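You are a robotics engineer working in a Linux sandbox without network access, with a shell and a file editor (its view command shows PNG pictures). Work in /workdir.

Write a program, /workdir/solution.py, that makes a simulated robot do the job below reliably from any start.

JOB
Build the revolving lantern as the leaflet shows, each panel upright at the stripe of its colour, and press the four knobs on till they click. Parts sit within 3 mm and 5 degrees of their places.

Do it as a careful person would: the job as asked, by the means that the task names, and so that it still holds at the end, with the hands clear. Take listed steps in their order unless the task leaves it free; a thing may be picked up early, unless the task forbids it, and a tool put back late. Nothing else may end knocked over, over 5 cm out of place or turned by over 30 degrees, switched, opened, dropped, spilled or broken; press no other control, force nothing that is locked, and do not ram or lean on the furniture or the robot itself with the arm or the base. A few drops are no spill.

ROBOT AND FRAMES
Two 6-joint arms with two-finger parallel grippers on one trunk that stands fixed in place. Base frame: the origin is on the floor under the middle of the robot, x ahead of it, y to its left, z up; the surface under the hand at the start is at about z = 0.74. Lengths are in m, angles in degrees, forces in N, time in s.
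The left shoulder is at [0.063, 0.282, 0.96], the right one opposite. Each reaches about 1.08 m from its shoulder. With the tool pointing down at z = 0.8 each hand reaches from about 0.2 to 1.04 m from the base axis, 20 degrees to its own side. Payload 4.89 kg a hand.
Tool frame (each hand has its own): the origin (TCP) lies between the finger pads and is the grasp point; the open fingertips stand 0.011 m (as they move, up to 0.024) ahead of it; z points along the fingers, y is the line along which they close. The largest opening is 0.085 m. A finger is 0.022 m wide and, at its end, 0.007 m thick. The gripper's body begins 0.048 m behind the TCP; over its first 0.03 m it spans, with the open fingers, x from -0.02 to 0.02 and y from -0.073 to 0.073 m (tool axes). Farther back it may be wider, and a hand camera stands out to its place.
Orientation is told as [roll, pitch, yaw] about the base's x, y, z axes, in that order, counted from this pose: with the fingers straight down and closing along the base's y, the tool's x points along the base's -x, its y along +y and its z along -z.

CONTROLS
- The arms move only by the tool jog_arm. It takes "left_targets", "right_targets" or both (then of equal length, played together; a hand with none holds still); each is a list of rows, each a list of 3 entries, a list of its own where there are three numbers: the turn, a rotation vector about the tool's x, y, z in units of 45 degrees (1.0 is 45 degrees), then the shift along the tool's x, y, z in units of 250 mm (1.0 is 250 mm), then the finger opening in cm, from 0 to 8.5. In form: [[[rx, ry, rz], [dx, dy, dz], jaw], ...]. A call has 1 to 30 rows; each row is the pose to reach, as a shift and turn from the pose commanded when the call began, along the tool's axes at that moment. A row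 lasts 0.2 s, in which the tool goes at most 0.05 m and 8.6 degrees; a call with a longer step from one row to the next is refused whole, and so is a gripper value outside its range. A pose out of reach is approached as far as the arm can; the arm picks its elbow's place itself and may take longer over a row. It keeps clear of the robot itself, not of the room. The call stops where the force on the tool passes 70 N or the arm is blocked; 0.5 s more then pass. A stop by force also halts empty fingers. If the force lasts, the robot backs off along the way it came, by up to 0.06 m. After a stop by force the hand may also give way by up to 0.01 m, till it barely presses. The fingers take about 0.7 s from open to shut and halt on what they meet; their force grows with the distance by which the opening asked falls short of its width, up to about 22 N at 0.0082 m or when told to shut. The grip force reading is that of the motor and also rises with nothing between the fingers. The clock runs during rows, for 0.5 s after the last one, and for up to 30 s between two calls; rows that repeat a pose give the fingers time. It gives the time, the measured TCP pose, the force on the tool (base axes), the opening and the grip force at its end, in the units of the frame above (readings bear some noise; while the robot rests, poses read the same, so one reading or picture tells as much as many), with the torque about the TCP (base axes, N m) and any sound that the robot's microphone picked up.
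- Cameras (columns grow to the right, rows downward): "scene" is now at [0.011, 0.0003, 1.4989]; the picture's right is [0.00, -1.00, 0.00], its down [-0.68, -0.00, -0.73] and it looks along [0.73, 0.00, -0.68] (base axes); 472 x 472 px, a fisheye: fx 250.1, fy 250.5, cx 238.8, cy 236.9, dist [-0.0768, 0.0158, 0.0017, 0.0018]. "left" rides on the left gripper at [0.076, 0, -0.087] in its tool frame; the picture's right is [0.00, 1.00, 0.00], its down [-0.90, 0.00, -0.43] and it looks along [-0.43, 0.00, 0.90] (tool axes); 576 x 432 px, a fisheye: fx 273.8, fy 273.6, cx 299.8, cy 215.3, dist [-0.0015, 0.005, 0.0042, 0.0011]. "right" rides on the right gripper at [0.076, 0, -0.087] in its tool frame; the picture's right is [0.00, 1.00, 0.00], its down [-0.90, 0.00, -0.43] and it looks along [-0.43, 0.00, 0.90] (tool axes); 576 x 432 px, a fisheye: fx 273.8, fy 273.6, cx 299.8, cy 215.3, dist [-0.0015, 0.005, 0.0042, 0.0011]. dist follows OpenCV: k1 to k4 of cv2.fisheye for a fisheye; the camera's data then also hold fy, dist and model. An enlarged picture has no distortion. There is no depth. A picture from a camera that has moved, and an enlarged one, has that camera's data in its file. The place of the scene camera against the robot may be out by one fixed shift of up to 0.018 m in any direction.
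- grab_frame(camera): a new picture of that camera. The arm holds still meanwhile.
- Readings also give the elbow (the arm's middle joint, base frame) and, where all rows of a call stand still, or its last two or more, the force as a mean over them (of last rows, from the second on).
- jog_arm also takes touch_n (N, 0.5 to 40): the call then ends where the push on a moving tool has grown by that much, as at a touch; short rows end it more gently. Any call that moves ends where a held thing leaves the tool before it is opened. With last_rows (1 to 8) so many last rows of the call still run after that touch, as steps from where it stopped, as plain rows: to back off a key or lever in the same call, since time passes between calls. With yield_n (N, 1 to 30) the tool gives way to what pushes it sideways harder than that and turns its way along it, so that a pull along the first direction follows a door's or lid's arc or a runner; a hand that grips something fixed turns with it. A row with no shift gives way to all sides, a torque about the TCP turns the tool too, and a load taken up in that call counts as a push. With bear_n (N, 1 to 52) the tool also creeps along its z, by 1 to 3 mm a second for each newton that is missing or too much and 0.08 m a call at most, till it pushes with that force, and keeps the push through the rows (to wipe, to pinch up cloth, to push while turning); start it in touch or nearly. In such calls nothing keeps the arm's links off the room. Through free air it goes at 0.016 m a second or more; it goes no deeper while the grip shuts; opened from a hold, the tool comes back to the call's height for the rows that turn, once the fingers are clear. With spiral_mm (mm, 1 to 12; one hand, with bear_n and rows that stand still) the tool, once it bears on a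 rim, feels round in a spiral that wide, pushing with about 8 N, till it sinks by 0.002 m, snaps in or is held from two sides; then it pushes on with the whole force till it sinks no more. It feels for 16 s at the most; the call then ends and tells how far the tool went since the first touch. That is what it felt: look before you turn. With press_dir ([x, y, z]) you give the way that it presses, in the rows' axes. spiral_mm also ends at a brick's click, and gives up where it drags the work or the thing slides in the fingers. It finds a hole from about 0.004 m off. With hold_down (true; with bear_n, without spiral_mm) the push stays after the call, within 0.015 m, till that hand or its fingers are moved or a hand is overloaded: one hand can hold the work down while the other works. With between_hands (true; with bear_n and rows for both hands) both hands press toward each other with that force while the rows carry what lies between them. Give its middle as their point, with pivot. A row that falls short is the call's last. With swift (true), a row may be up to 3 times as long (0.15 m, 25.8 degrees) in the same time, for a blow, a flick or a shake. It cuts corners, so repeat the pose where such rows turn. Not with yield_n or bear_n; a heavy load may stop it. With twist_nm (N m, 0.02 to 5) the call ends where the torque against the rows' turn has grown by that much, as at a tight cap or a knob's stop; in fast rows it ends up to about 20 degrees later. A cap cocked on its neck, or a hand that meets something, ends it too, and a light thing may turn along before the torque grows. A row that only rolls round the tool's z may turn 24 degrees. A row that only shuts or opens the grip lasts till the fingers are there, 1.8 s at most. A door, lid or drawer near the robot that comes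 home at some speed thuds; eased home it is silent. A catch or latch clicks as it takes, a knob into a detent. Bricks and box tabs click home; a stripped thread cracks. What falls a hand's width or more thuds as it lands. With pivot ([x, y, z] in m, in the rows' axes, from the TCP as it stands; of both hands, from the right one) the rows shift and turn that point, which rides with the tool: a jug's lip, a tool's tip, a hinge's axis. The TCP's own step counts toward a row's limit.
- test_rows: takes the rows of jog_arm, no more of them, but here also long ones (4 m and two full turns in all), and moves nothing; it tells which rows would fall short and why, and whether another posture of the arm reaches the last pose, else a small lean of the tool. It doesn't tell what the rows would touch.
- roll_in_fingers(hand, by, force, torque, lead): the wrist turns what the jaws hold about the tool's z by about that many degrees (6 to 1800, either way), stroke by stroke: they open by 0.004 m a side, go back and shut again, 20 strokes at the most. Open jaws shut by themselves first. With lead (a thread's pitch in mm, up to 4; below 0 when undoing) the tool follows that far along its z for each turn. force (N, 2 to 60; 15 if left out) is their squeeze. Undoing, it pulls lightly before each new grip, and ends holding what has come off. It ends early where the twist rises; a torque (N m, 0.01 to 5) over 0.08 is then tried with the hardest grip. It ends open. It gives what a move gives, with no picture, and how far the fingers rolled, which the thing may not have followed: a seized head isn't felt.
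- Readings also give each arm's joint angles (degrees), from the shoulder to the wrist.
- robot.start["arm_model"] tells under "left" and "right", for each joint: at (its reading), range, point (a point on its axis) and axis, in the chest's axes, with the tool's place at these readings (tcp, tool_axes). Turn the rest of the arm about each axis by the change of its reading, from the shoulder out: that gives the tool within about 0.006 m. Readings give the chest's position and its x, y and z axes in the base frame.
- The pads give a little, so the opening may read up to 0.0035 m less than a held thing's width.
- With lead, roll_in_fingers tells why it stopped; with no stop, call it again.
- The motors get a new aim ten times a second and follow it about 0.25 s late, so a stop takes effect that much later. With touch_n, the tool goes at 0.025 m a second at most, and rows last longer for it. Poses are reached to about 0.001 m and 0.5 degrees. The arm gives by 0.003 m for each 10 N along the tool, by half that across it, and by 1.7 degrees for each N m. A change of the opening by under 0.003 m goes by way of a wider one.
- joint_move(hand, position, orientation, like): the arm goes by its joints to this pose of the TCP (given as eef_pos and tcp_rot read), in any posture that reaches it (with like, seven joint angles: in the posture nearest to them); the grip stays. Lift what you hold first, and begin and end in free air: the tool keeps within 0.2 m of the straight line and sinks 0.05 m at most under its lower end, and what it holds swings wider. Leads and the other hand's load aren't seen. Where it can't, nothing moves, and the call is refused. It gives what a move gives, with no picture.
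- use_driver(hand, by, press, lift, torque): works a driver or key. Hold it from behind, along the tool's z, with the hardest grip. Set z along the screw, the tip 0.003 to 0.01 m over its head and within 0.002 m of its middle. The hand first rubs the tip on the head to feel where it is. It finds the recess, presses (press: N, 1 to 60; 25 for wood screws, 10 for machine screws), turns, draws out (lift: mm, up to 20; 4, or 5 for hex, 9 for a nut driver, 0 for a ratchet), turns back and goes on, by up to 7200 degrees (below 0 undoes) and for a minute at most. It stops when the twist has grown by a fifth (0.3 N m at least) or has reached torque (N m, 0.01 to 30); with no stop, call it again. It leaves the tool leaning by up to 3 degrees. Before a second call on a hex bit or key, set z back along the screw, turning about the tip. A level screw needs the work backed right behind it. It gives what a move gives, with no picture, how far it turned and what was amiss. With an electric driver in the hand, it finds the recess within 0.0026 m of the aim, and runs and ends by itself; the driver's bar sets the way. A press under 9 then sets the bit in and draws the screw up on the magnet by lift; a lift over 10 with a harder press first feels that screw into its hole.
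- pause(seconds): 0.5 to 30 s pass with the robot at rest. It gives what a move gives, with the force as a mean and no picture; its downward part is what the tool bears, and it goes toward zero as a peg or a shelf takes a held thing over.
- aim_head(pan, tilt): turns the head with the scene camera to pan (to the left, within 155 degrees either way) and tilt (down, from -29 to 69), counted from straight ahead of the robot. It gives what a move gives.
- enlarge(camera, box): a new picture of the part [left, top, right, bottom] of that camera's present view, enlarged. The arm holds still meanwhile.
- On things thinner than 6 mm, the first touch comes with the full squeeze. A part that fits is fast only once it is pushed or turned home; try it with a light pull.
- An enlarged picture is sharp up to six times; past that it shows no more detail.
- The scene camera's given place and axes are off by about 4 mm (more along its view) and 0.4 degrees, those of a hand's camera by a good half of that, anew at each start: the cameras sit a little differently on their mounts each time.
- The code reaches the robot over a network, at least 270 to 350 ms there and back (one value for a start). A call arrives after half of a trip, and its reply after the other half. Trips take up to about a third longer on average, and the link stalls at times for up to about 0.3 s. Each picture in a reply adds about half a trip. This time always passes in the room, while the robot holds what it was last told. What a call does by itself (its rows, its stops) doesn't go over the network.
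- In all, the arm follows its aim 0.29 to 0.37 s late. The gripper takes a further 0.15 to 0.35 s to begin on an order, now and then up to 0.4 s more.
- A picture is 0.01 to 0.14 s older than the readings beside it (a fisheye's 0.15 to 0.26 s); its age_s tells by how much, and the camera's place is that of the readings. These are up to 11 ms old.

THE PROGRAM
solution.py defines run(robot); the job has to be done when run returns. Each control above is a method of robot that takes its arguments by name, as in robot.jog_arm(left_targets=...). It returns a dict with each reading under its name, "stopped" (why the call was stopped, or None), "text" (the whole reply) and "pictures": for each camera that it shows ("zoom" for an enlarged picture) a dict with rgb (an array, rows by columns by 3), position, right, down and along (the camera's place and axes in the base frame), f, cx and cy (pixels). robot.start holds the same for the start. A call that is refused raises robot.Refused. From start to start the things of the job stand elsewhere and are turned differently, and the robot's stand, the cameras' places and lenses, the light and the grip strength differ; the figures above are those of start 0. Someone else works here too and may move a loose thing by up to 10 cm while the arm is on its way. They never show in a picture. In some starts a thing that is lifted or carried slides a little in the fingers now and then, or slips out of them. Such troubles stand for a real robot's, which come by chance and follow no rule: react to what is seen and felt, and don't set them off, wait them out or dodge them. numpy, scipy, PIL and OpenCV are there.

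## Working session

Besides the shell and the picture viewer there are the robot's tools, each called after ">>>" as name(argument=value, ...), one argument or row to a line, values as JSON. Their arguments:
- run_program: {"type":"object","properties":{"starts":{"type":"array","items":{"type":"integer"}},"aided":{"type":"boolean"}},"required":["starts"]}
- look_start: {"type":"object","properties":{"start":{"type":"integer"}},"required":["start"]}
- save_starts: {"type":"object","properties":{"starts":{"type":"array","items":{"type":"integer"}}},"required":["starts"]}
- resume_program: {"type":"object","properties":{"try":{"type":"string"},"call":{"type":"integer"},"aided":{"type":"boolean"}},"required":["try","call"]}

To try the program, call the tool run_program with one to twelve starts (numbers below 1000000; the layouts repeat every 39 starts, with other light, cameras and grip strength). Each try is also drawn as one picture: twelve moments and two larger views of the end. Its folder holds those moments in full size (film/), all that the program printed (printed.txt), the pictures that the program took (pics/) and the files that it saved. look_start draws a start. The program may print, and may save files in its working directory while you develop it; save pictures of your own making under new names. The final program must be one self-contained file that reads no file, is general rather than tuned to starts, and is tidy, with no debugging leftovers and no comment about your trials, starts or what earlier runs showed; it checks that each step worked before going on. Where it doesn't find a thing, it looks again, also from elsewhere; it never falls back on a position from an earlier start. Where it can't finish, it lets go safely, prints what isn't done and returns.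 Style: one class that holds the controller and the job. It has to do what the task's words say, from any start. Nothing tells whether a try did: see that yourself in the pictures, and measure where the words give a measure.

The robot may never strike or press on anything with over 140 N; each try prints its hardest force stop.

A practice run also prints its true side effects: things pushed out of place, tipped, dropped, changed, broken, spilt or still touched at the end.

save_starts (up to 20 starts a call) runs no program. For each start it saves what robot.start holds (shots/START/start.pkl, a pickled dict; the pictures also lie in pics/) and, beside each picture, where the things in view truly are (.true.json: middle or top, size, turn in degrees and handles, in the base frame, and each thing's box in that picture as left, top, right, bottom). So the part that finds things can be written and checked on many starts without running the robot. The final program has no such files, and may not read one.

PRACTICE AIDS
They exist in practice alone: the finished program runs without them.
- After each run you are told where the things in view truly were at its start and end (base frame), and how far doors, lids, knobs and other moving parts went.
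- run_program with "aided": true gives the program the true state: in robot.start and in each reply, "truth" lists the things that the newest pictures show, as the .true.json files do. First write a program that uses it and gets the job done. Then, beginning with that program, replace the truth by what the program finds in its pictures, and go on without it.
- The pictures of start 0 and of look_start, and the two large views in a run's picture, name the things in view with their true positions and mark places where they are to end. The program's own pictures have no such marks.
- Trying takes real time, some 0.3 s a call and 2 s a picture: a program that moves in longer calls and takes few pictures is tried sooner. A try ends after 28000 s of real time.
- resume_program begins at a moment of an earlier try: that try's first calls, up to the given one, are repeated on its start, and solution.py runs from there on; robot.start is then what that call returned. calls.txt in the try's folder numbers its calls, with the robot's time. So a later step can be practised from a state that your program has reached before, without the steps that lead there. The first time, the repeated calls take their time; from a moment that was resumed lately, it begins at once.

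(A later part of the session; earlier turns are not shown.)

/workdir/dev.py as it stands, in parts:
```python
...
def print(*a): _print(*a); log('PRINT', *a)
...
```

View /workdir/runs/047_start36/film.png

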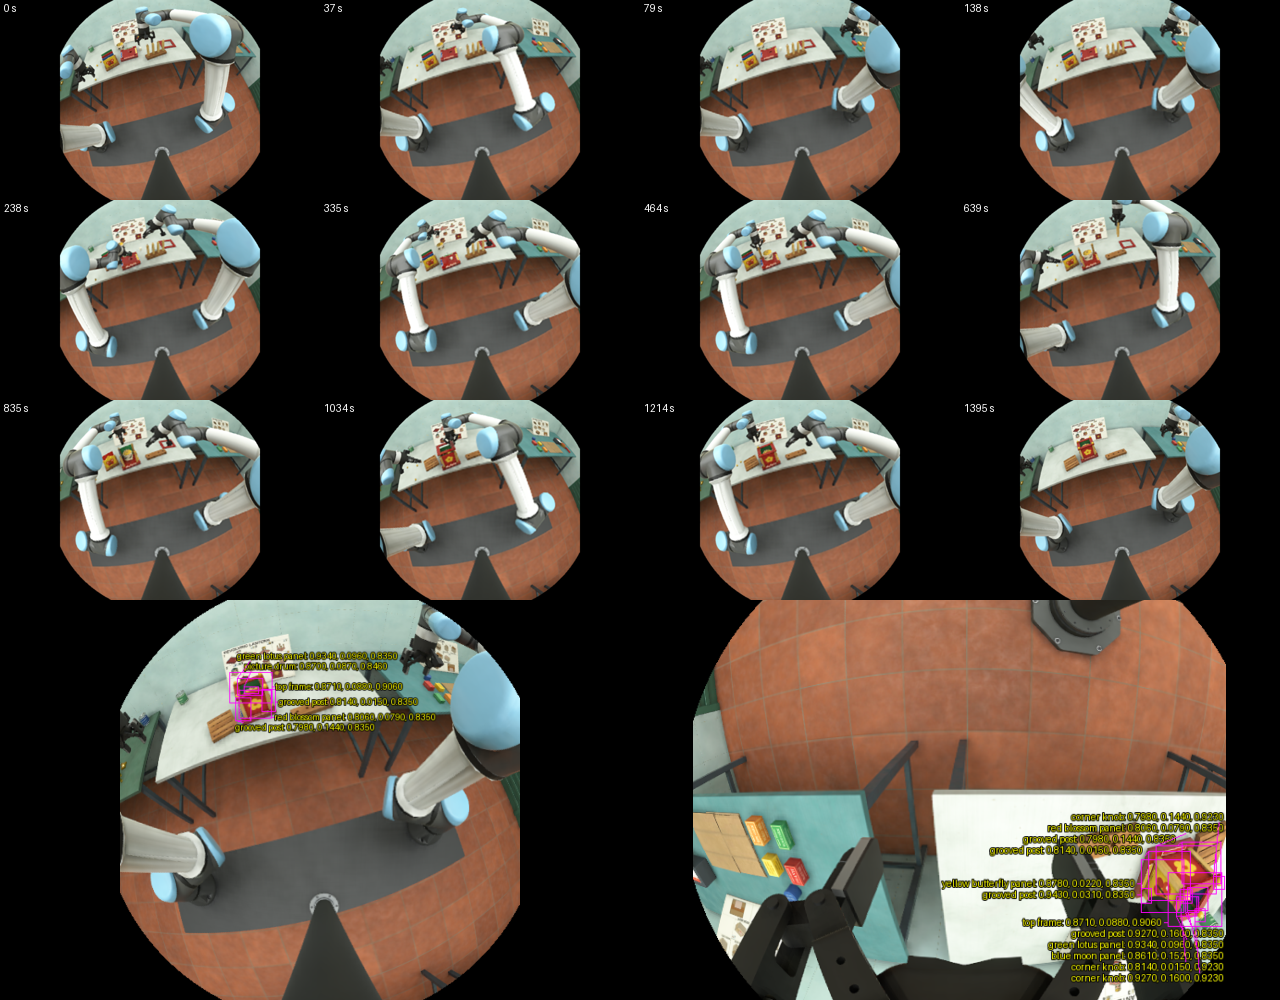

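```bash
cd /workdir; python - <<'E'
import glob,cv2,numpy as np
rows=[]
for k in (29,36,37,44):
    d=glob.glob(f'runs/04[67]_start{k}')[0]
    f=sorted(glob.glob(d+'/pics/*_zoom.png'))
    print(k,len(f),[x[-12:] for x in f[-5:]])
    if k==44: continue
    ims=[cv2.resize(cv2.imread(x),(380,380)) for x in f[-4:]]
    rows.append(np.hstack(ims))
cv2.imwrite('v.jpg',np.vstack(rows),[1,88])
E
```

```text
29 151 ['702_zoom.png', '708_zoom.png', '721_zoom.png', '727_zoom.png', '740_zoom.png']
36 142 ['636_zoom.png', '645_zoom.png', '646_zoom.png', '651_zoom.png', '664_zoom.png']
37 137 ['624_zoom.png', '633_zoom.png', '634_zoom.png', '638_zoom.png', '651_zoom.png']
44 137 ['641_zoom.png', '650_zoom.png', '651_zoom.png', '656_zoom.png', '669_zoom.png']
```

View /workdir/v.jpg

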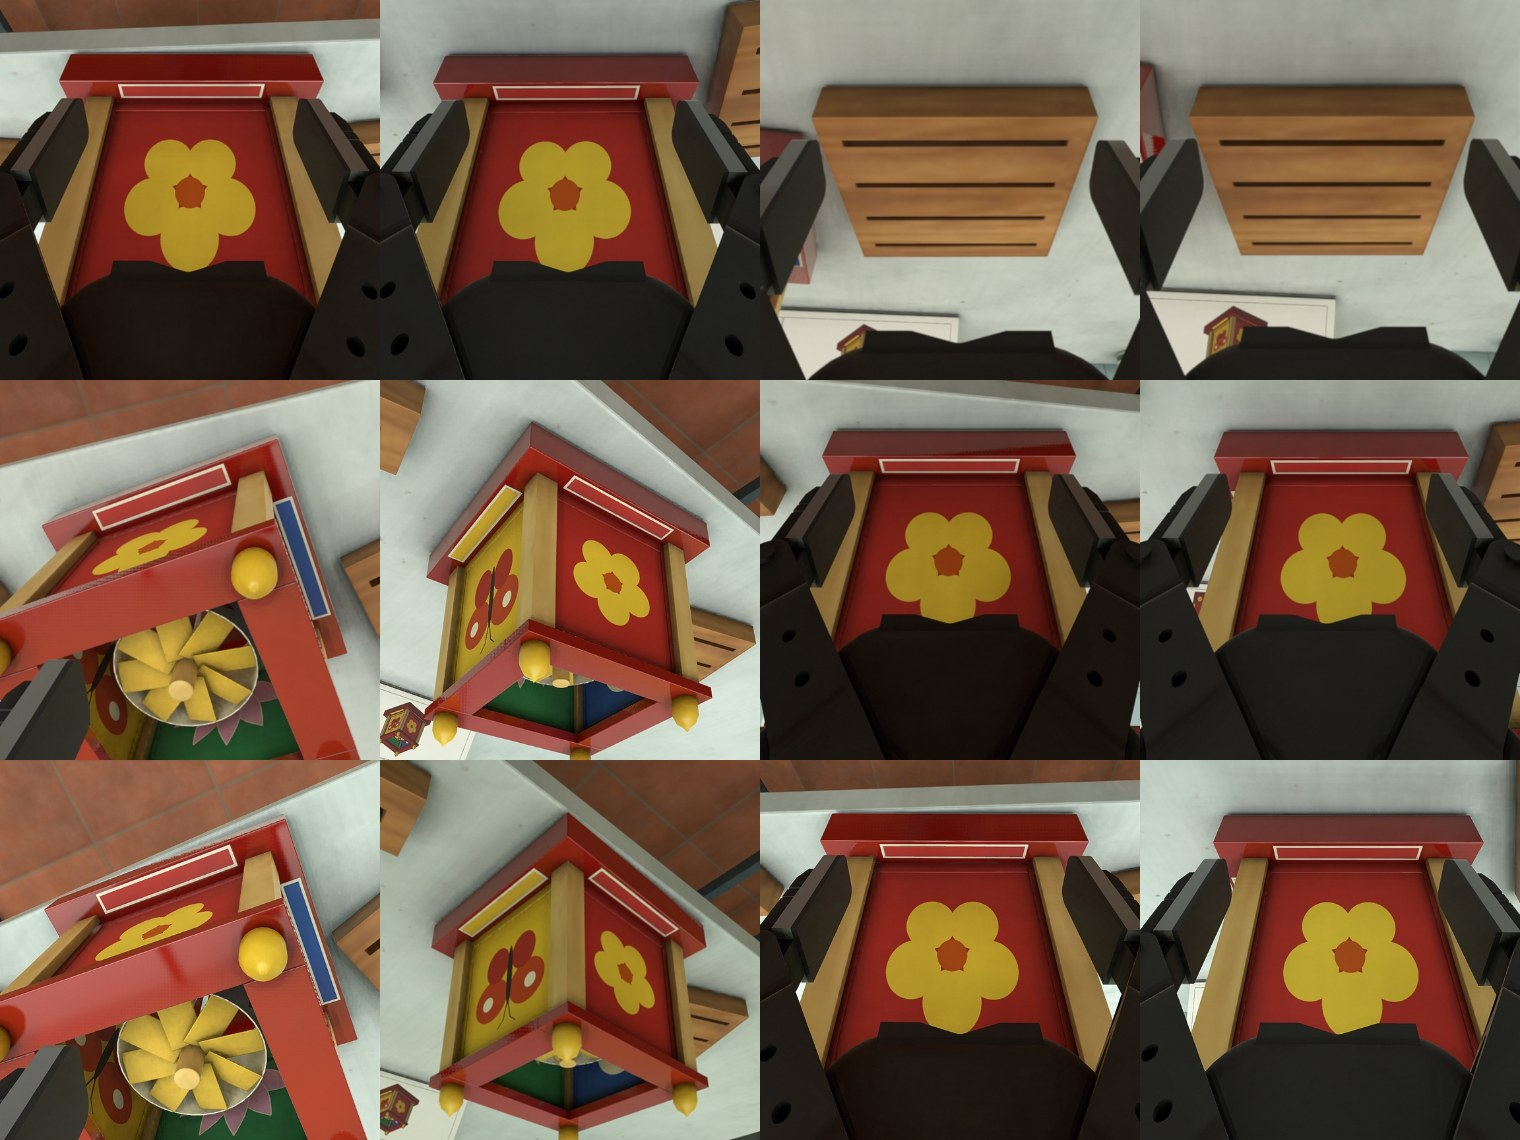

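```bash
cd /workdir; python - <<'E'
import glob,cv2,numpy as np
rows=[]
for k in (29,36):
    d=glob.glob(f'runs/047_start{k}')[0]
    f=sorted(glob.glob(d+'/pics/*_zoom.png'))
    n=[int(x.split('/')[-1].split('_')[0]) for x in f]
    pairs=[i for i in range(1,len(n)) if n[i]==n[i-1]+1]
    pick=[pairs[2]-1,pairs[2],pairs[17]-1,pairs[17]]
    rows.append(np.hstack([cv2.resize(cv2.imread(f[i]),(380,380)) for i in pick]))
cv2.imwrite('v.jpg',np.vstack(rows),[1,88])
E
cat > t47.py <<'E'
# end truth (as reported) against the places, in the frame of the four posts
import numpy as np
D={
29:dict(drum=(.873,-.074),posts=[(.941,-.012,177),(.812,-.006,-93),(.805,-.135,-3),(.934,-.143,87)],red=(.807,-.071,-93),yellow=(.869,-.139,176),green=(.937,-.076,-93),blue=(.876,-.009,-2),frame=(.874,-.073,-93),knobs=[(.805,-.135),(.941,-.012),(.812,-.006),(.934,-.143)]),
30:dict(candle=(.819,-.048),drum=(.822,-.026),posts=[(.894,.033,174),(.764,.045,-96),(.751,-.083,-6),(.881,-.097,84)],red=(.757,-.019,84),yellow=(.815,-.091,174),green=(.886,-.031,-96),blue=(.828,.039,175),frame=(.823,-.025,84),knobs=[(.894,.033),(.881,-.097),(.764,.045),(.751,-.083)]),
31:dict(candle=(.874,.006),drum=(.874,.029),posts=[(.939,.095,-180),(.809,.094,-90),(.809,-.035,0),(.939,-.036,90)],red=(.808,.029,-90),yellow=(.874,-.035,-1),green=(.938,.03,-90),blue=(.874,.095,1),frame=(.875,.029,90),knobs=[(.939,-.036),(.809,-.035),(.939,.095),(.809,.094)]),
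32:dict(candle=(.819,-.147),drum=(.821,-.124),posts=[(.89,-.063,177),(.752,-.186,-3),(.76,-.055,-93),(.882,-.193,87)],red=(.756,-.121,-93),yellow=(.817,-.189,176),green=(.886,-.127,-93),blue=(.825,-.059,-3),frame=(.822,-.125,-93),knobs=[(.89,-.063),(.752,-.186),(.882,-.193),(.76,-.055)]),
33:dict(candle=(.821,-.042),drum=(.822,-.019),posts=[(.887,.046,180),(.757,.045,-90),(.757,-.084,-1),(.887,-.085,90)],red=(.756,-.02,-90),yellow=(.822,-.084,-1),green=(.886,-.019,-90),blue=(.822,.046,1),frame=(.822,-.02,-90),knobs=[(.887,-.085),(.757,.045),(.757,-.084),(.887,.046)]),
34:dict(candle=(.823,.056),drum=(.823,.079),posts=[(.888,.145,-180),(.888,.014,90),(.758,.144,-90),(.758,.014,-1)],red=(.758,.079,90),yellow=(.823,.014,180),green=(.887,.08,90),blue=(.822,.144,1),frame=(.824,.079,0),knobs=[(.888,.145),(.758,.144),(.888,.014),(.758,.014)]),
35:dict(candle=(.821,-.143),drum=(.822,-.12),posts=[(.888,-.055,179),(.758,-.055,-91),(.756,-.184,-1),(.886,-.186,89)],red=(.756,-.12,-91),yellow=(.821,-.185,178),green=(.886,-.119,-91),blue=(.823,-.055,0),frame=(.823,-.12,-91),knobs=[(.756,-.184),(.758,-.055),(.886,-.186),(.888,-.055)]),
36:dict(drum=(.87,.087),posts=[(.927,.16,-173),(.798,.144,-83),(.814,.015,7),(.943,.031,97)],red=(.806,.079,-83),yellow=(.878,.022,7),green=(.934,.096,-83),blue=(.861,.152,8),frame=(.871,.088,97),knobs=[(.814,.015),(.927,.16),(.798,.144)]),
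37:dict(candle=(.921,-.034),drum=(.922,-.012),posts=[(.991,.05,177),(.861,.056,-93),(.854,-.073,-3),(.984,-.08,87)],red=(.857,-.009,-93),yellow=(.918,-.077,-4),green=(.986,-.015,-93),blue=(.925,.053,-2),frame=(.923,-.012,87),knobs=[(.854,-.073),(.861,.056),(.991,.05)]),
38:dict(candle=(.821,.005),drum=(.822,.028),posts=[(.89,.091,178),(.76,.096,-92),(.755,-.034,-3),(.884,-.04,88)],red=(.757,.031,-92),yellow=(.819,-.038,-3),green=(.887,.027,88),blue=(.824,.093,-2),frame=(.823,.028,88),knobs=[(.755,-.034),(.76,.096),(.884,-.04),(.89,.091)])}
w=lambda a,p:(a+p/2)%p-p/2
for k,d in D.items():
    P=np.array(d['posts']); c=P[:,:2].mean(0); yaw=w(P[:,2],90).mean(); a=np.radians(yaw); R=np.array([[np.cos(a),-np.sin(a)],[np.sin(a),np.cos(a)]])
    loc=lambda p:(np.array(p[:2])-c)@R*1000
    e={n:np.linalg.norm(loc(d[n])-t) for n,t in dict(candle=(0,-23),drum=(0,0),frame=(0,0),red=(-65,0),green=(65,0),blue=(0,65),yellow=(0,-65)).items() if n in d}
    e['corner']=max(np.linalg.norm(abs(loc(p))-65) for p in d['posts']+d['knobs'])
    ang=max(abs(w(d[n][2]-yaw,90)) for n in ('red','green','blue','yellow','frame'))
    print(k,'worst mm %.1f'%max(e.values()),max(e,key=e.get),'deg %.1f'%ang,'floor yaw %.0f'%yaw)
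E
python t47.py
```

```text
29 worst mm 1.7 green deg 1.0 floor yaw -3
30 worst mm 1.7 green deg 1.0 floor yaw -6
31 worst mm 1.1 green deg 1.0 floor yaw 0
32 worst mm 1.2 frame deg 1.0 floor yaw -3
33 worst mm 1.3 red deg 1.2 floor yaw -0
34 worst mm 1.4 green deg 1.2 floor yaw -0
35 worst mm 2.4 green deg 1.0 floor yaw -1
36 worst mm 1.6 blue deg 1.0 floor yaw 7
37 worst mm 1.4 green deg 1.0 floor yaw -3
38 worst mm 1.5 yellow deg 0.8 floor yaw -2
```

View /workdir/v.jpg

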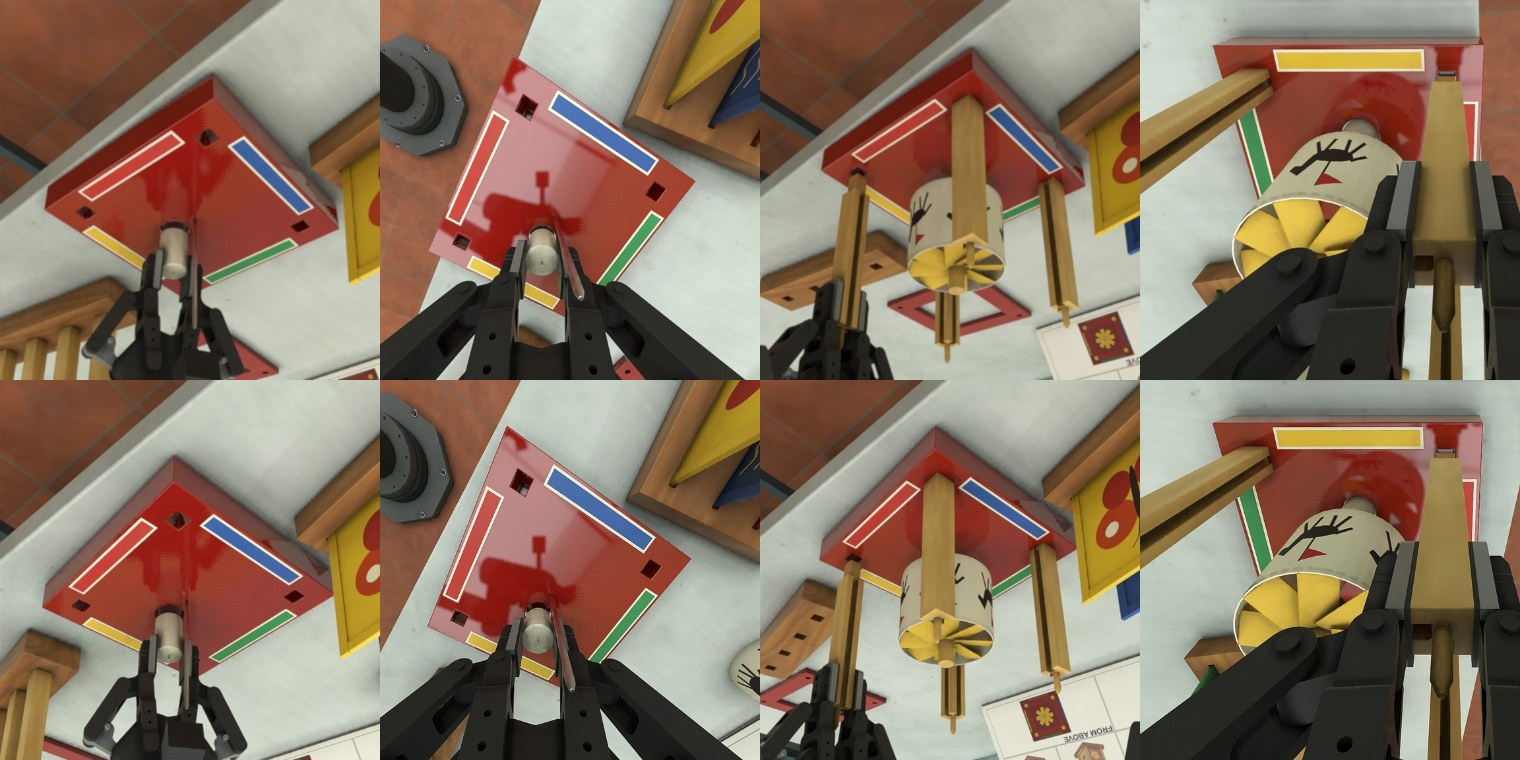

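>>> run_program(
  starts=[986,991,995,996,1002,984,976,978,983,985],
)

```text
start 986: the program ran to its end; ended at 1647 s after 711 calls; force stops 0; side effects: none; picture: runs/048_start986/film.png
truly, at the start (base frame, m): stub candle middle [0.773, -0.431, 0.759], turned 76.0 degrees; picture drum middle [0.977, 0.434, 0.784], turned -14.0 degrees; grooved post middle [0.73, -0.162, 0.836], turned -63.0 degrees; grooved post middle [0.754, -0.208, 0.836], turned -63.0 degrees; grooved post middle [0.778, -0.254, 0.836], turned -63.0 degrees; grooved post middle [0.802, -0.301, 0.836], turned -63.0 degrees; red blossom panel middle [0.892, 0.236, 0.813], turned -86.0 degrees; yellow butterfly panel middle [0.808, 0.23, 0.813], turned -86.0 degrees; green lotus panel middle [0.934, 0.239, 0.813], turned -86.0 degrees; blue moon panel middle [0.85, 0.233, 0.813], turned -86.0 degrees; top frame middle [1.006, -0.286, 0.744], turned 52.0 degrees; corner knob middle [0.715, 0.218, 0.752], turned -86.0 degrees; corner knob middle [0.735, 0.464, 0.752], turned -124.0 degrees; corner knob middle [0.819, 0.434, 0.752], turned -176.0 degrees; corner knob middle [0.722, 0.347, 0.752], turned -117.0 degrees; post block middle [0.766, -0.231, 0.755], turned -63.0 degrees
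truly, at the end (base frame, m): stub candle middle [0.871, 0.008, 0.769], turned 37.0 degrees; picture drum middle [0.871, 0.031, 0.846], turned -33.0 degrees; grooved post middle [0.935, 0.097, 0.835], turned -179.0 degrees; grooved post middle [0.805, 0.095, 0.835], turned -89.0 degrees; grooved post middle [0.807, -0.034, 0.835], turned 1.0 degrees; grooved post middle [0.937, -0.033, 0.835], turned 91.0 degrees; red blossom panel middle [0.805, 0.03, 0.835], turned -89.0 degrees; yellow butterfly panel middle [0.871, -0.034, 0.835], turned 0.0 degrees; green lotus panel middle [0.935, 0.033, 0.835], turned -89.0 degrees; blue moon panel middle [0.869, 0.096, 0.835], turned 1.0 degrees; top frame middle [0.872, 0.032, 0.906], turned 91.0 degrees; corner knob middle [0.807, -0.034, 0.923], turned -104.0 degrees; corner knob middle [0.937, -0.033, 0.923], turned -165.0 degrees; corner knob middle [0.805, 0.095, 0.923], turned 144.0 degrees; corner knob middle [0.935, 0.097, 0.923], turned -135.0 degrees
Setback: the fingers missed frame.
The lantern is built.

start 991: the program ran to its end; ended at 1560 s after 709 calls; force stops 0; side effects: none; picture: runs/048_start991/film.png
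truly, at the start (base frame, m): stub candle middle [0.717, -0.106, 0.759], turned -13.0 degrees; picture drum middle [1.006, 0.258, 0.784], turned -142.0 degrees; grooved post middle [0.844, -0.209, 0.836], turned -98.0 degrees; grooved post middle [0.836, -0.26, 0.836], turned -98.0 degrees; grooved post middle [0.828, -0.312, 0.836], turned -98.0 degrees; grooved post middle [0.821, -0.363, 0.836], turned -98.0 degrees; red blossom panel middle [0.832, 0.192, 0.813], turned -77.0 degrees; yellow butterfly panel middle [0.75, 0.173, 0.813], turned -77.0 degrees; green lotus panel middle [0.873, 0.202, 0.813], turned -77.0 degrees; blue moon panel middle [0.791, 0.183, 0.813], turned -77.0 degrees; top frame middle [1.009, -0.225, 0.744], turned -87.0 degrees; corner knob middle [0.752, 0.355, 0.752], turned -106.0 degrees; corner knob middle [0.924, 0.44, 0.752], turned 159.0 degrees; corner knob middle [0.834, 0.341, 0.752], turned -177.0 degrees; corner knob middle [0.978, 0.404, 0.752], turned -144.0 degrees; post block middle [0.832, -0.286, 0.755], turned -98.0 degrees
truly, at the end (base frame, m): stub candle middle [0.87, -0.042, 0.769], turned -92.0 degrees; picture drum middle [0.871, -0.019, 0.846], turned 179.0 degrees; grooved post middle [0.935, 0.047, 0.835], turned -179.0 degrees; grooved post middle [0.805, 0.045, 0.835], turned -89.0 degrees; grooved post middle [0.807, -0.085, 0.835], turned 0.0 degrees; grooved post middle [0.937, -0.084, 0.835], turned 91.0 degrees; red blossom panel middle [0.805, -0.021, 0.835], turned -89.0 degrees; yellow butterfly panel middle [0.871, -0.084, 0.835], turned 0.0 degrees; green lotus panel middle [0.935, -0.017, 0.835], turned -89.0 degrees; blue moon panel middle [0.869, 0.045, 0.835], turned 1.0 degrees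; top frame middle [0.872, -0.018, 0.906], turned -89.0 degrees; corner knob middle [0.935, 0.047, 0.923], turned -125.0 degrees; corner knob middle [0.807, -0.085, 0.923], turned 120.0 degrees; corner knob middle [0.937, -0.084, 0.923], turned 144.0 degrees; corner knob middle [0.805, 0.045, 0.923], turned 178.0 degrees
Setback: the fingers missed candle.
The lantern is built.

start 995: the program ran to its end; ended at 2313 s after 963 calls; force stops 0; side effects: none; picture: runs/048_start995/film.png
truly, at the start (base frame, m): stub candle middle [0.652, -0.05, 0.759], turned -43.0 degrees; picture drum middle [1.015, 0.445, 0.784], turned -57.0 degrees; grooved post middle [0.759, -0.15, 0.836], turned -86.0 degrees; grooved post middle [0.762, -0.201, 0.836], turned -86.0 degrees; grooved post middle [0.765, -0.253, 0.836], turned -86.0 degrees; grooved post middle [0.769, -0.305, 0.836], turned -86.0 degrees; red blossom panel middle [0.876, 0.258, 0.813], turned -87.0 degrees; yellow butterfly panel middle [0.792, 0.253, 0.813], turned -87.0 degrees; green lotus panel middle [0.918, 0.26, 0.813], turned -87.0 degrees; blue moon panel middle [0.834, 0.255, 0.813], turned -87.0 degrees; top frame middle [0.938, -0.232, 0.744], turned -21.0 degrees; corner knob middle [0.735, 0.344, 0.752], turned -15.0 degrees; corner knob middle [0.664, 0.291, 0.752], turned -170.0 degrees; corner knob middle [0.836, 0.416, 0.752], turned -60.0 degrees; corner knob middle [0.734, 0.291, 0.752], turned -94.0 degrees; post block middle [0.764, -0.227, 0.755], turned -86.0 degrees
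truly, at the end (base frame, m): stub candle middle [0.822, 0.007, 0.769], turned -123.0 degrees; picture drum middle [0.822, 0.029, 0.846], turned -95.0 degrees; grooved post middle [0.887, 0.095, 0.835], turned -179.0 degrees; grooved post middle [0.757, 0.094, 0.835], turned -89.0 degrees; grooved post middle [0.758, -0.037, 0.835], turned 0.0 degrees; grooved post middle [0.888, -0.035, 0.835], turned 91.0 degrees; red blossom panel middle [0.758, 0.028, 0.835], turned -89.0 degrees; yellow butterfly panel middle [0.822, -0.037, 0.835], turned 0.0 degrees; green lotus panel middle [0.887, 0.031, 0.835], turned -90.0 degrees; blue moon panel middle [0.822, 0.094, 0.835], turned 1.0 degrees; top frame middle [0.823, 0.029, 0.906], turned 1.0 degrees; corner knob middle [0.758, -0.037, 0.923], turned 2.0 degrees; corner knob middle [0.888, -0.035, 0.923], turned 172.0 degrees; corner knob middle [0.887, 0.095, 0.923], turned -80.0 degrees; corner knob middle [0.732, 0.198, 0.749], turned -12.0 degrees
Setback: knob 2 slipped out of the fingers.
Setback: frame slipped out of the fingers.
Setback: knob 2 slipped out of the fingers.
Setback: no hand can set knob 2 upright.
Setback: no hand can set knob 2 upright.
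Setback: no hand can set knob 2 upright.
Setback: no hand can set knob 2 upright.
Giving up: the step 'mount' failed again and again.
Not built in: blue-red knob.

start 996: the program ran to its end; ended at 2084 s after 899 calls; force stops 0; side effects: none; picture: runs/048_start996/film.png
truly, at the start (base frame, m): stub candle middle [0.753, -0.449, 0.759], turned -162.0 degrees; picture drum middle [1.056, 0.314, 0.784], turned 7.0 degrees; grooved post middle [0.683, -0.129, 0.836], turned -98.0 degrees; grooved post middle [0.676, -0.18, 0.836], turned -98.0 degrees; grooved post middle [0.669, -0.232, 0.836], turned -98.0 degrees; grooved post middle [0.663, -0.283, 0.836], turned -98.0 degrees; red blossom panel middle [0.889, 0.192, 0.813], turned -92.0 degrees; yellow butterfly panel middle [0.805, 0.195, 0.813], turned -92.0 degrees; green lotus panel middle [0.931, 0.19, 0.813], turned -92.0 degrees; blue moon panel middle [0.847, 0.193, 0.813], turned -92.0 degrees; top frame middle [0.871, -0.238, 0.744], turned -142.0 degrees; corner knob middle [0.646, 0.266, 0.752], turned 133.0 degrees; corner knob middle [0.655, 0.411, 0.752], turned 60.0 degrees; corner knob middle [0.726, 0.207, 0.752], turned -84.0 degrees; corner knob middle [0.745, 0.452, 0.752], turned -156.0 degrees; post block middle [0.673, -0.206, 0.755], turned -98.0 degrees
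truly, at the end (base frame, m): stub candle middle [0.817, -0.043, 0.769], turned 158.0 degrees; picture drum middle [0.816, -0.02, 0.846], turned -32.0 degrees; grooved post middle [0.88, 0.046, 0.835], turned 180.0 degrees; grooved post middle [0.882, -0.084, 0.835], turned 91.0 degrees; grooved post middle [0.75, 0.045, 0.835], turned -91.0 degrees; grooved post middle [0.752, -0.085, 0.835], turned 1.0 degrees; red blossom panel middle [0.891, 0.191, 0.813], turned -93.0 degrees; yellow butterfly panel middle [0.655, 0.032, 0.757], turned 120.0 degrees; green lotus panel middle [0.88, -0.02, 0.835], turned -89.0 degrees; blue moon panel middle [0.815, 0.045, 0.835], turned 0.0 degrees; top frame middle [0.871, -0.238, 0.744], turned -142.0 degrees; corner knob middle [0.646, 0.266, 0.752], turned 133.0 degrees; corner knob middle [0.655, 0.411, 0.752], turned 60.0 degrees; corner knob middle [0.785, 0.359, 0.752], turned -83.0 degrees; corner knob middle [0.745, 0.452, 0.752], turned -156.0 degrees
Setback: post 3 does not go into its place.
Setback: post 3 does not go into its place.
Setback: panel 0 slipped out of the fingers.
Setback: panel 0 is not where it was.
Setback: no hand can bring panel 0 to where it belongs.
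Setback: no hand can bring panel 0 to where it belongs.
Setback: no hand can bring panel 0 to where it belongs.
Giving up: the step 'mount' failed again and again.
Not built in: yellow panel, red panel, frame, yellow-green knob, green-blue knob, red-yellow knob, blue-red knob.

start 1002: the program ran to its end; ended at 1535 s after 687 calls; force stops 0; side effects: none; picture: runs/048_start1002/film.png
truly, at the start (base frame, m): stub candle middle [0.852, -0.439, 0.759], turned -136.0 degrees; picture drum middle [1.093, 0.372, 0.784], turned -149.0 degrees; grooved post middle [0.705, -0.181, 0.836], turned -64.0 degrees; grooved post middle [0.728, -0.228, 0.836], turned -64.0 degrees; grooved post middle [0.751, -0.274, 0.836], turned -64.0 degrees; grooved post middle [0.774, -0.321, 0.836], turned -64.0 degrees; red blossom panel middle [0.892, 0.251, 0.813], turned -80.0 degrees; yellow butterfly panel middle [0.809, 0.237, 0.813], turned -80.0 degrees; green lotus panel middle [0.934, 0.258, 0.813], turned -80.0 degrees; blue moon panel middle [0.851, 0.244, 0.813], turned -80.0 degrees; top frame middle [1.002, -0.353, 0.744], turned 112.0 degrees; corner knob middle [0.744, 0.21, 0.752], turned 79.0 degrees; corner knob middle [0.74, 0.463, 0.752], turned 7.0 degrees; corner knob middle [0.968, 0.367, 0.752], turned -61.0 degrees; corner knob middle [0.864, 0.446, 0.752], turned 100.0 degrees; post block middle [0.74, -0.251, 0.755], turned -64.0 degrees
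truly, at the end (base frame, m): stub candle middle [0.872, 0.011, 0.769], turned -174.0 degrees; picture drum middle [0.871, 0.034, 0.846], turned 174.0 degrees; grooved post middle [0.932, 0.102, 0.835], turned -177.0 degrees; grooved post middle [0.803, 0.095, 0.835], turned -87.0 degrees; grooved post middle [0.81, -0.034, 0.835], turned 3.0 degrees; grooved post middle [0.94, -0.028, 0.835], turned 93.0 degrees; red blossom panel middle [0.806, 0.03, 0.835], turned -87.0 degrees; yellow butterfly panel middle [0.875, -0.031, 0.835], turned 2.0 degrees; green lotus panel middle [0.935, 0.037, 0.835], turned -87.0 degrees; blue moon panel middle [0.868, 0.099, 0.835], turned 4.0 degrees; top frame middle [0.872, 0.033, 0.906], turned -177.0 degrees; corner knob middle [0.81, -0.034, 0.923], turned 59.0 degrees; corner knob middle [0.933, 0.102, 0.923], turned -30.0 degrees; corner knob middle [0.94, -0.028, 0.923], turned -102.0 degrees; corner knob middle [0.803, 0.095, 0.923], turned 62.0 degrees
The lantern is built.

start 984: the program ran to its end; ended at 1557 s after 690 calls; force stops 0; side effects: none; picture: runs/048_start984/film.png
truly, at the start (base frame, m): stub candle middle [0.763, -0.557, 0.759], turned -166.0 degrees; picture drum middle [0.714, 0.195, 0.784], turned -163.0 degrees; grooved post middle [0.71, -0.212, 0.836], turned -73.0 degrees; grooved post middle [0.725, -0.262, 0.836], turned -73.0 degrees; grooved post middle [0.74, -0.311, 0.836], turned -73.0 degrees; grooved post middle [0.755, -0.361, 0.836], turned -73.0 degrees; red blossom panel middle [0.96, 0.213, 0.813], turned -101.0 degrees; yellow butterfly panel middle [0.878, 0.229, 0.813], turned -101.0 degrees; green lotus panel middle [1.001, 0.205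, 0.813], turned -101.0 degrees; blue moon panel middle [0.919, 0.221, 0.813], turned -101.0 degrees; top frame middle [0.922, -0.319, 0.744], turned 58.0 degrees; corner knob middle [0.658, 0.302, 0.752], turned -122.0 degrees; corner knob middle [0.671, 0.344, 0.752], turned -21.0 degrees; corner knob middle [0.762, 0.335, 0.752], turned 97.0 degrees; corner knob middle [0.844, 0.423, 0.752], turned 97.0 degrees; post block middle [0.733, -0.287, 0.755], turned -73.0 degrees
truly, at the end (base frame, m): stub candle middle [0.82, -0.043, 0.769], turned 154.0 degrees; picture drum middle [0.821, -0.02, 0.846], turned 176.0 degrees; grooved post middle [0.887, 0.044, 0.835], turned 179.0 degrees; grooved post middle [0.757, 0.045, 0.835], turned -91.0 degrees; grooved post middle [0.755, -0.084, 0.835], turned -1.0 degrees; grooved post middle [0.886, -0.086, 0.835], turned 89.0 degrees; red blossom panel middle [0.755, -0.02, 0.835], turned 89.0 degrees; yellow butterfly panel middle [0.82, -0.085, 0.835], turned 179.0 degrees; green lotus panel middle [0.885, -0.021, 0.835], turned 89.0 degrees; blue moon panel middle [0.822, 0.045, 0.835], turned -180.0 degrees; top frame middle [0.822, -0.021, 0.906], turned 89.0 degrees; corner knob middle [0.757, 0.045, 0.923], turned -142.0 degrees; corner knob middle [0.755, -0.084, 0.923], turned -102.0 degrees; corner knob middle [0.886, -0.086, 0.923], turned 60.0 degrees; corner knob middle [0.887, 0.044, 0.923], turned 55.0 degrees
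The lantern is built.

start 976: the program ran to its end; ended at 1317 s after 591 calls; force stops 0; side effects: none; picture: runs/048_start976/film.png
truly, at the start (base frame, m): stub candle middle [0.795, -0.474, 0.759], turned 83.0 degrees; picture drum middle [1.009, 0.168, 0.784], turned -21.0 degrees; grooved post middle [0.774, -0.168, 0.836], turned -111.0 degrees; grooved post middle [0.756, -0.216, 0.836], turned -111.0 degrees; grooved post middle [0.737, -0.265, 0.836], turned -111.0 degrees; grooved post middle [0.719, -0.313, 0.836], turned -111.0 degrees; red blossom panel middle [0.752, 0.199, 0.813], turned -75.0 degrees; yellow butterfly panel middle [0.67, 0.177, 0.813], turned -75.0 degrees; green lotus panel middle [0.792, 0.21, 0.813], turned -75.0 degrees; blue moon panel middle [0.711, 0.188, 0.813], turned -75.0 degrees; top frame middle [0.939, -0.325, 0.744], turned 38.0 degrees; corner knob middle [0.748, 0.408, 0.752], turned 154.0 degrees; corner knob middle [0.812, 0.514, 0.752], turned 61.0 degrees; corner knob middle [0.879, 0.288, 0.752], turned -159.0 degrees; corner knob middle [0.822, 0.358, 0.752], turned 112.0 degrees; panel block middle [0.735, 0.195, 0.753], turned -75.0 degrees
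truly, at the end (base frame, m): stub candle middle [0.821, -0.043, 0.769], turned 39.0 degrees; picture drum middle [0.822, -0.021, 0.846], turned -61.0 degrees; grooved post middle [0.889, 0.043, 0.835], turned 179.0 degrees; grooved post middle [0.885, -0.087, 0.835], turned 89.0 degrees; grooved post middle [0.759, 0.046, 0.835], turned -91.0 degrees; grooved post middle [0.755, -0.084, 0.835], turned -2.0 degrees; red blossom panel middle [0.757, -0.019, 0.835], turned -91.0 degrees; yellow butterfly panel middle [0.82, -0.086, 0.835], turned -2.0 degrees; green lotus panel middle [0.886, -0.021, 0.835], turned -91.0 degrees; blue moon panel middle [0.824, 0.045, 0.835], turned -1.0 degrees; top frame middle [0.823, -0.02, 0.906], turned -1.0 degrees; corner knob middle [0.759, 0.046, 0.923], turned 112.0 degrees; corner knob middle [0.889, 0.043, 0.923], turned 19.0 degrees; corner knob middle [0.885, -0.087, 0.923], turned 157.0 degrees; corner knob middle [0.755, -0.084, 0.923], turned 69.0 degrees
The lantern is built.

start 978: the program ran to its end; ended at 1580 s after 673 calls; force stops 0; side effects: none; picture: runs/048_start978/film.png
truly, at the start (base frame, m): stub candle middle [0.985, -0.454, 0.759], turned 70.0 degrees; picture drum middle [0.989, 0.514, 0.784], turned 86.0 degrees; grooved post middle [0.75, -0.075, 0.836], turned -70.0 degrees; grooved post middle [0.767, -0.124, 0.836], turned -70.0 degrees; grooved post middle [0.785, -0.173, 0.836], turned -70.0 degrees; grooved post middle [0.803, -0.222, 0.836], turned -70.0 degrees; red blossom panel middle [0.89, 0.312, 0.813], turned -84.0 degrees; yellow butterfly panel middle [0.807, 0.303, 0.813], turned -84.0 degrees; green lotus panel middle [0.932, 0.316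, 0.813], turned -84.0 degrees; blue moon panel middle [0.848, 0.307, 0.813], turned -84.0 degrees; top frame middle [1.065, -0.23, 0.744], turned -130.0 degrees; corner knob middle [0.755, 0.455, 0.752], turned 172.0 degrees; corner knob middle [0.794, 0.588, 0.752], turned 175.0 degrees; corner knob middle [0.73, 0.349, 0.752], turned -98.0 degrees; corner knob middle [0.854, 0.481, 0.752], turned -101.0 degrees; post block middle [0.776, -0.148, 0.755], turned -70.0 degrees
truly, at the end (base frame, m): stub candle middle [0.873, 0.049, 0.769], turned 170.0 degrees; picture drum middle [0.873, 0.071, 0.846], turned 68.0 degrees; grooved post middle [0.936, 0.139, 0.835], turned -178.0 degrees; grooved post middle [0.806, 0.134, 0.835], turned -88.0 degrees; grooved post middle [0.81, 0.004, 0.835], turned 2.0 degrees; grooved post middle [0.94, 0.008, 0.835], turned 92.0 degrees; red blossom panel middle [0.807, 0.069, 0.835], turned -88.0 degrees; yellow butterfly panel middle [0.874, 0.006, 0.835], turned 1.0 degrees; green lotus panel middle [0.938, 0.072, 0.835], turned -88.0 degrees; blue moon panel middle [0.871, 0.136, 0.835], turned 3.0 degrees; top frame middle [0.874, 0.071, 0.906], turned -178.0 degrees; corner knob middle [0.81, 0.005, 0.923], turned 135.0 degrees; corner knob middle [0.94, 0.008, 0.923], turned 99.0 degrees; corner knob middle [0.806, 0.134, 0.923], turned -100.0 degrees; corner knob middle [0.936, 0.139, 0.923], turned -139.0 degrees
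The lantern is built.

start 983: the program ran to its end; ended at 1611 s after 700 calls; force stops 0; side effects: none; picture: runs/048_start983/film.png
truly, at the start (base frame, m): stub candle middle [0.837, -0.24, 0.759], turned 146.0 degrees; picture drum middle [0.991, 0.328, 0.784], turned 39.0 degrees; grooved post middle [0.767, -0.119, 0.836], turned -90.0 degrees; grooved post middle [0.767, -0.171, 0.836], turned -90.0 degrees; grooved post middle [0.767, -0.223, 0.836], turned -90.0 degrees; grooved post middle [0.766, -0.275, 0.836], turned -90.0 degrees; red blossom panel middle [0.844, 0.266, 0.813], turned -90.0 degrees; yellow butterfly panel middle [0.76, 0.267, 0.813], turned -90.0 degrees; green lotus panel middle [0.886, 0.266, 0.813], turned -90.0 degrees; blue moon panel middle [0.802, 0.266, 0.813], turned -90.0 degrees; top frame middle [1.007, -0.198, 0.744], turned -50.0 degrees; corner knob middle [0.702, 0.313, 0.752], turned -121.0 degrees; corner knob middle [0.671, 0.355, 0.752], turned 32.0 degrees; corner knob middle [0.736, 0.399, 0.752], turned -73.0 degrees; corner knob middle [0.782, 0.49, 0.752], turned 30.0 degrees; panel block middle [0.827, 0.266, 0.753], turned -90.0 degrees
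truly, at the end (base frame, m): stub candle middle [0.821, 0.057, 0.769], turned 66.0 degrees; picture drum middle [0.82, 0.08, 0.846], turned 21.0 degrees; grooved post middle [0.884, 0.146, 0.835], turned -179.0 degrees; grooved post middle [0.755, 0.143, 0.835], turned -88.0 degrees; grooved post middle [0.757, 0.014, 0.835], turned 1.0 degrees; grooved post middle [0.887, 0.016, 0.835], turned 91.0 degrees; red blossom panel middle [0.755, 0.078, 0.835], turned -89.0 degrees; yellow butterfly panel middle [0.821, 0.014, 0.835], turned 1.0 degrees; green lotus panel middle [0.885, 0.082, 0.835], turned -89.0 degrees; blue moon panel middle [0.82, 0.145, 0.835], turned 2.0 degrees; top frame middle [0.821, 0.08, 0.906], turned 1.0 degrees; corner knob middle [0.887, 0.016, 0.923], turned -141.0 degrees; corner knob middle [0.757, 0.014, 0.923], turned 13.0 degrees; corner knob middle [0.754, 0.143, 0.923], turned -92.0 degrees; corner knob middle [0.885, 0.146, 0.923], turned -7.0 degrees
Setback: drum does not sit in its place.
The lantern is built.

start 985: the program ran to its end; ended at 1744 s after 774 calls; force stops 0; side effects: none; picture: runs/048_start985/film.png
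truly, at the start (base frame, m): stub candle middle [0.706, -0.185, 0.759], turned 163.0 degrees; picture drum middle [0.912, 0.369, 0.784], turned 22.0 degrees; grooved post middle [0.773, -0.245, 0.836], turned -91.0 degrees; grooved post middle [0.772, -0.297, 0.836], turned -91.0 degrees; grooved post middle [0.771, -0.349, 0.836], turned -91.0 degrees; grooved post middle [0.77, -0.401, 0.836], turned -91.0 degrees; red blossom panel middle [0.881, 0.175, 0.813], turned -101.0 degrees; yellow butterfly panel middle [0.798, 0.191, 0.813], turned -101.0 degrees; green lotus panel middle [0.922, 0.167, 0.813], turned -101.0 degrees; blue moon panel middle [0.84, 0.183, 0.813], turned -101.0 degrees; top frame middle [0.935, -0.286, 0.744], turned 43.0 degrees; corner knob middle [0.705, 0.29, 0.752], turned 37.0 degrees; corner knob middle [0.653, 0.453, 0.752], turned 121.0 degrees; corner knob middle [0.655, 0.203, 0.752], turned -132.0 degrees; corner knob middle [0.734, 0.379, 0.752], turned 113.0 degrees; post block middle [0.771, -0.323, 0.755], turned -91.0 degrees
truly, at the end (base frame, m): stub candle middle [0.821, -0.042, 0.769], turned 105.0 degrees; picture drum middle [0.821, -0.019, 0.846], turned -2.0 degrees; grooved post middle [0.885, 0.047, 0.835], turned -179.0 degrees; grooved post middle [0.755, 0.045, 0.835], turned -89.0 degrees; grooved post middle [0.757, -0.085, 0.835], turned 1.0 degrees; grooved post middle [0.887, -0.083, 0.835], turned 91.0 degrees; red blossom panel middle [0.755, -0.02, 0.835], turned 91.0 degrees; yellow butterfly panel middle [0.821, -0.084, 0.835], turned -180.0 degrees; green lotus panel middle [0.885, -0.017, 0.835], turned 91.0 degrees; blue moon panel middle [0.82, 0.046, 0.835], turned -179.0 degrees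; top frame middle [0.822, -0.018, 0.906], turned 91.0 degrees; corner knob middle [0.885, 0.047, 0.923], turned 18.0 degrees; corner knob middle [0.755, 0.045, 0.923], turned 74.0 degrees; corner knob middle [0.887, -0.083, 0.923], turned -168.0 degrees; corner knob middle [0.757, -0.085, 0.923], turned 72.0 degrees
Setback: the fingers missed knob 1.
The lantern is built.
```

```bash
cd /workdir; ls runs/048_start995/pics | wc -l; ls runs/048_start996/pics | wc -l; cmp solution.py bak/final_v2.py; cat off.py; python - <<'E'
import glob,cv2,numpy as np
rows=[]
for k,idx in ((995,(-22,-21,-20,-9)),(996,(-22,-21,-20,-19))):
    d=glob.glob(f'runs/048_start{k}')[0]
    f=sorted(glob.glob(d+'/pics/*_zoom.png'),key=lambda x:int(x.split('/')[-1].split('_')[0]))
    print(k,[int(x.split('/')[-1].split('_')[0]) for x in f[-60:]])
    ims=[cv2.putText(cv2.resize(cv2.imread(x),(250,250)),x.split('/')[-1][:4],(5,20),0,.6,(255,0,255),2) for x in f[-14:-2]]
    rows+=[np.hstack(ims[:6]),np.hstack(ims[6:])]
cv2.imwrite('v.jpg',np.vstack(rows),[1,88])
E
```

```text
430
426
import json,glob,time,sys,pickle,os
exec(''.join(open(f).read() for f in sorted(glob.glob('/workdir/src/*.py'))))
np.set_printoptions(precision=4,suppress=True,linewidth=170)
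_d=open('/workdir/dev.py').read(); exec(_d[_d.index('def overlay'):_d.index('class Dev')])
def pic(f):
    d=json.load(open(f.replace('.png','.json'))); d['rgb']=cv2.imread(f)[:,:,::-1].copy(); return d
def builder(f):
    b=LanternBuilder.__new__(LanternBuilder); b.__dict__.update(pickle.load(open(f,'rb')))
    if isinstance(getattr(b,'work_area',0),list): b.work_area=b.work_area[0] if b.work_area else None
    return b
def looks(run): return sorted(glob.glob(f'runs/{run}/look_*.pkl'))
def load(run,n):
    """builder and shots of the look that contains call n"""
    f=[f for f in looks(run) if int(f[-8:-4])>=n][0]; b=builder(f); last=int(f[-8:-4])
    calls=[l.split() for l in open(f'runs/{run}/calls.txt')]; en=[int(c[0]) for c in calls if c[-1]=='enlarge']
    zs=sorted(glob.glob(f'runs/{run}/pics/*_zoom.json'),key=lambda z:int(os.path.basename(z).split('_')[0])); en=en[len(en)-len(zs):]
    shots=[]
    for k in ([last-1,last] if last-1 in en else [last]):
        p=pic(zs[en.index(k)].replace('.json','.png'))
        h=min(HANDS,key=lambda h:np.linalg.norm(b.tool(h)[:3,3]-p['position']))
        sol=placed(b.tool(h),gripper_solids(b.gap(h))[:-3])+placed(b.tool(OTHER[h]),gripper_solids(b.gap(OTHER[h])))
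        s=make_shot(p,b.tool(h),b.mount_error[h],sol); s.hand=h; s.n=k; s.picture=p; shots.append(s)
    return b,shots
def tile(ims,cols):
    ims=ims+[ims[0]*0]*(-len(ims)%cols); return np.vstack([np.hstack(ims[i:i+cols]) for i in range(0,len(ims),cols)])
def survey_shots(run,calls):
    shots=[]
    for n in calls:
        b,s=load(run,n); s=s[-1]; add_colours(s,b.table); shots.append(s)
    return b,shots
def surveys(run):
    """call numbers of the shots of each survey"""
    out=[]; L=open(f'runs/{run}/log.txt').read().split('\n'); ns=[int(f[-8:-4]) for f in looks(run)]; first=None
    import re
    for l in L:
        m=re.match(r'  fit .* @(\d+)',l)
        if m: first=int(m[1])
        if l.startswith(' SURVEY'):
            k=ns.index(first); out.append(ns[k:k+(4 if ns[k+2]-ns[k+1]>3 and (k+4>=len(ns) or ns[k+3]-ns[k+2]==3 and ns[k+2]-ns[k+1]>3) else 6)])
    return out
995 [752, 753, 758, 768, 769, 772, 773, 783, 784, 788, 798, 799, 802, 803, 812, 813, 817, 828, 829, 832, 833, 842, 843, 847, 864, 867, 871, 874, 879, 884, 889, 893, 896, 900, 904, 907, 910, 915, 920, 925, 929, 932, 935, 940, 943, 946, 951, 956, 961, 965, 968, 972, 975, 981, 986, 991, 995, 1007, 1013, 1026]
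996 [695, 698, 699, 710, 711, 714, 725, 726, 729, 730, 741, 742, 747, 758, 759, 762, 763, 767, 768, 779, 780, 784, 795, 796, 799, 800, 804, 805, 816, 817, 824, 835, 836, 856, 859, 863, 866, 872, 878, 881, 884, 888, 891, 895, 899, 902, 905, 909, 912, 915, 918, 922, 925, 928, 933, 936, 940, 943, 948, 961]
```

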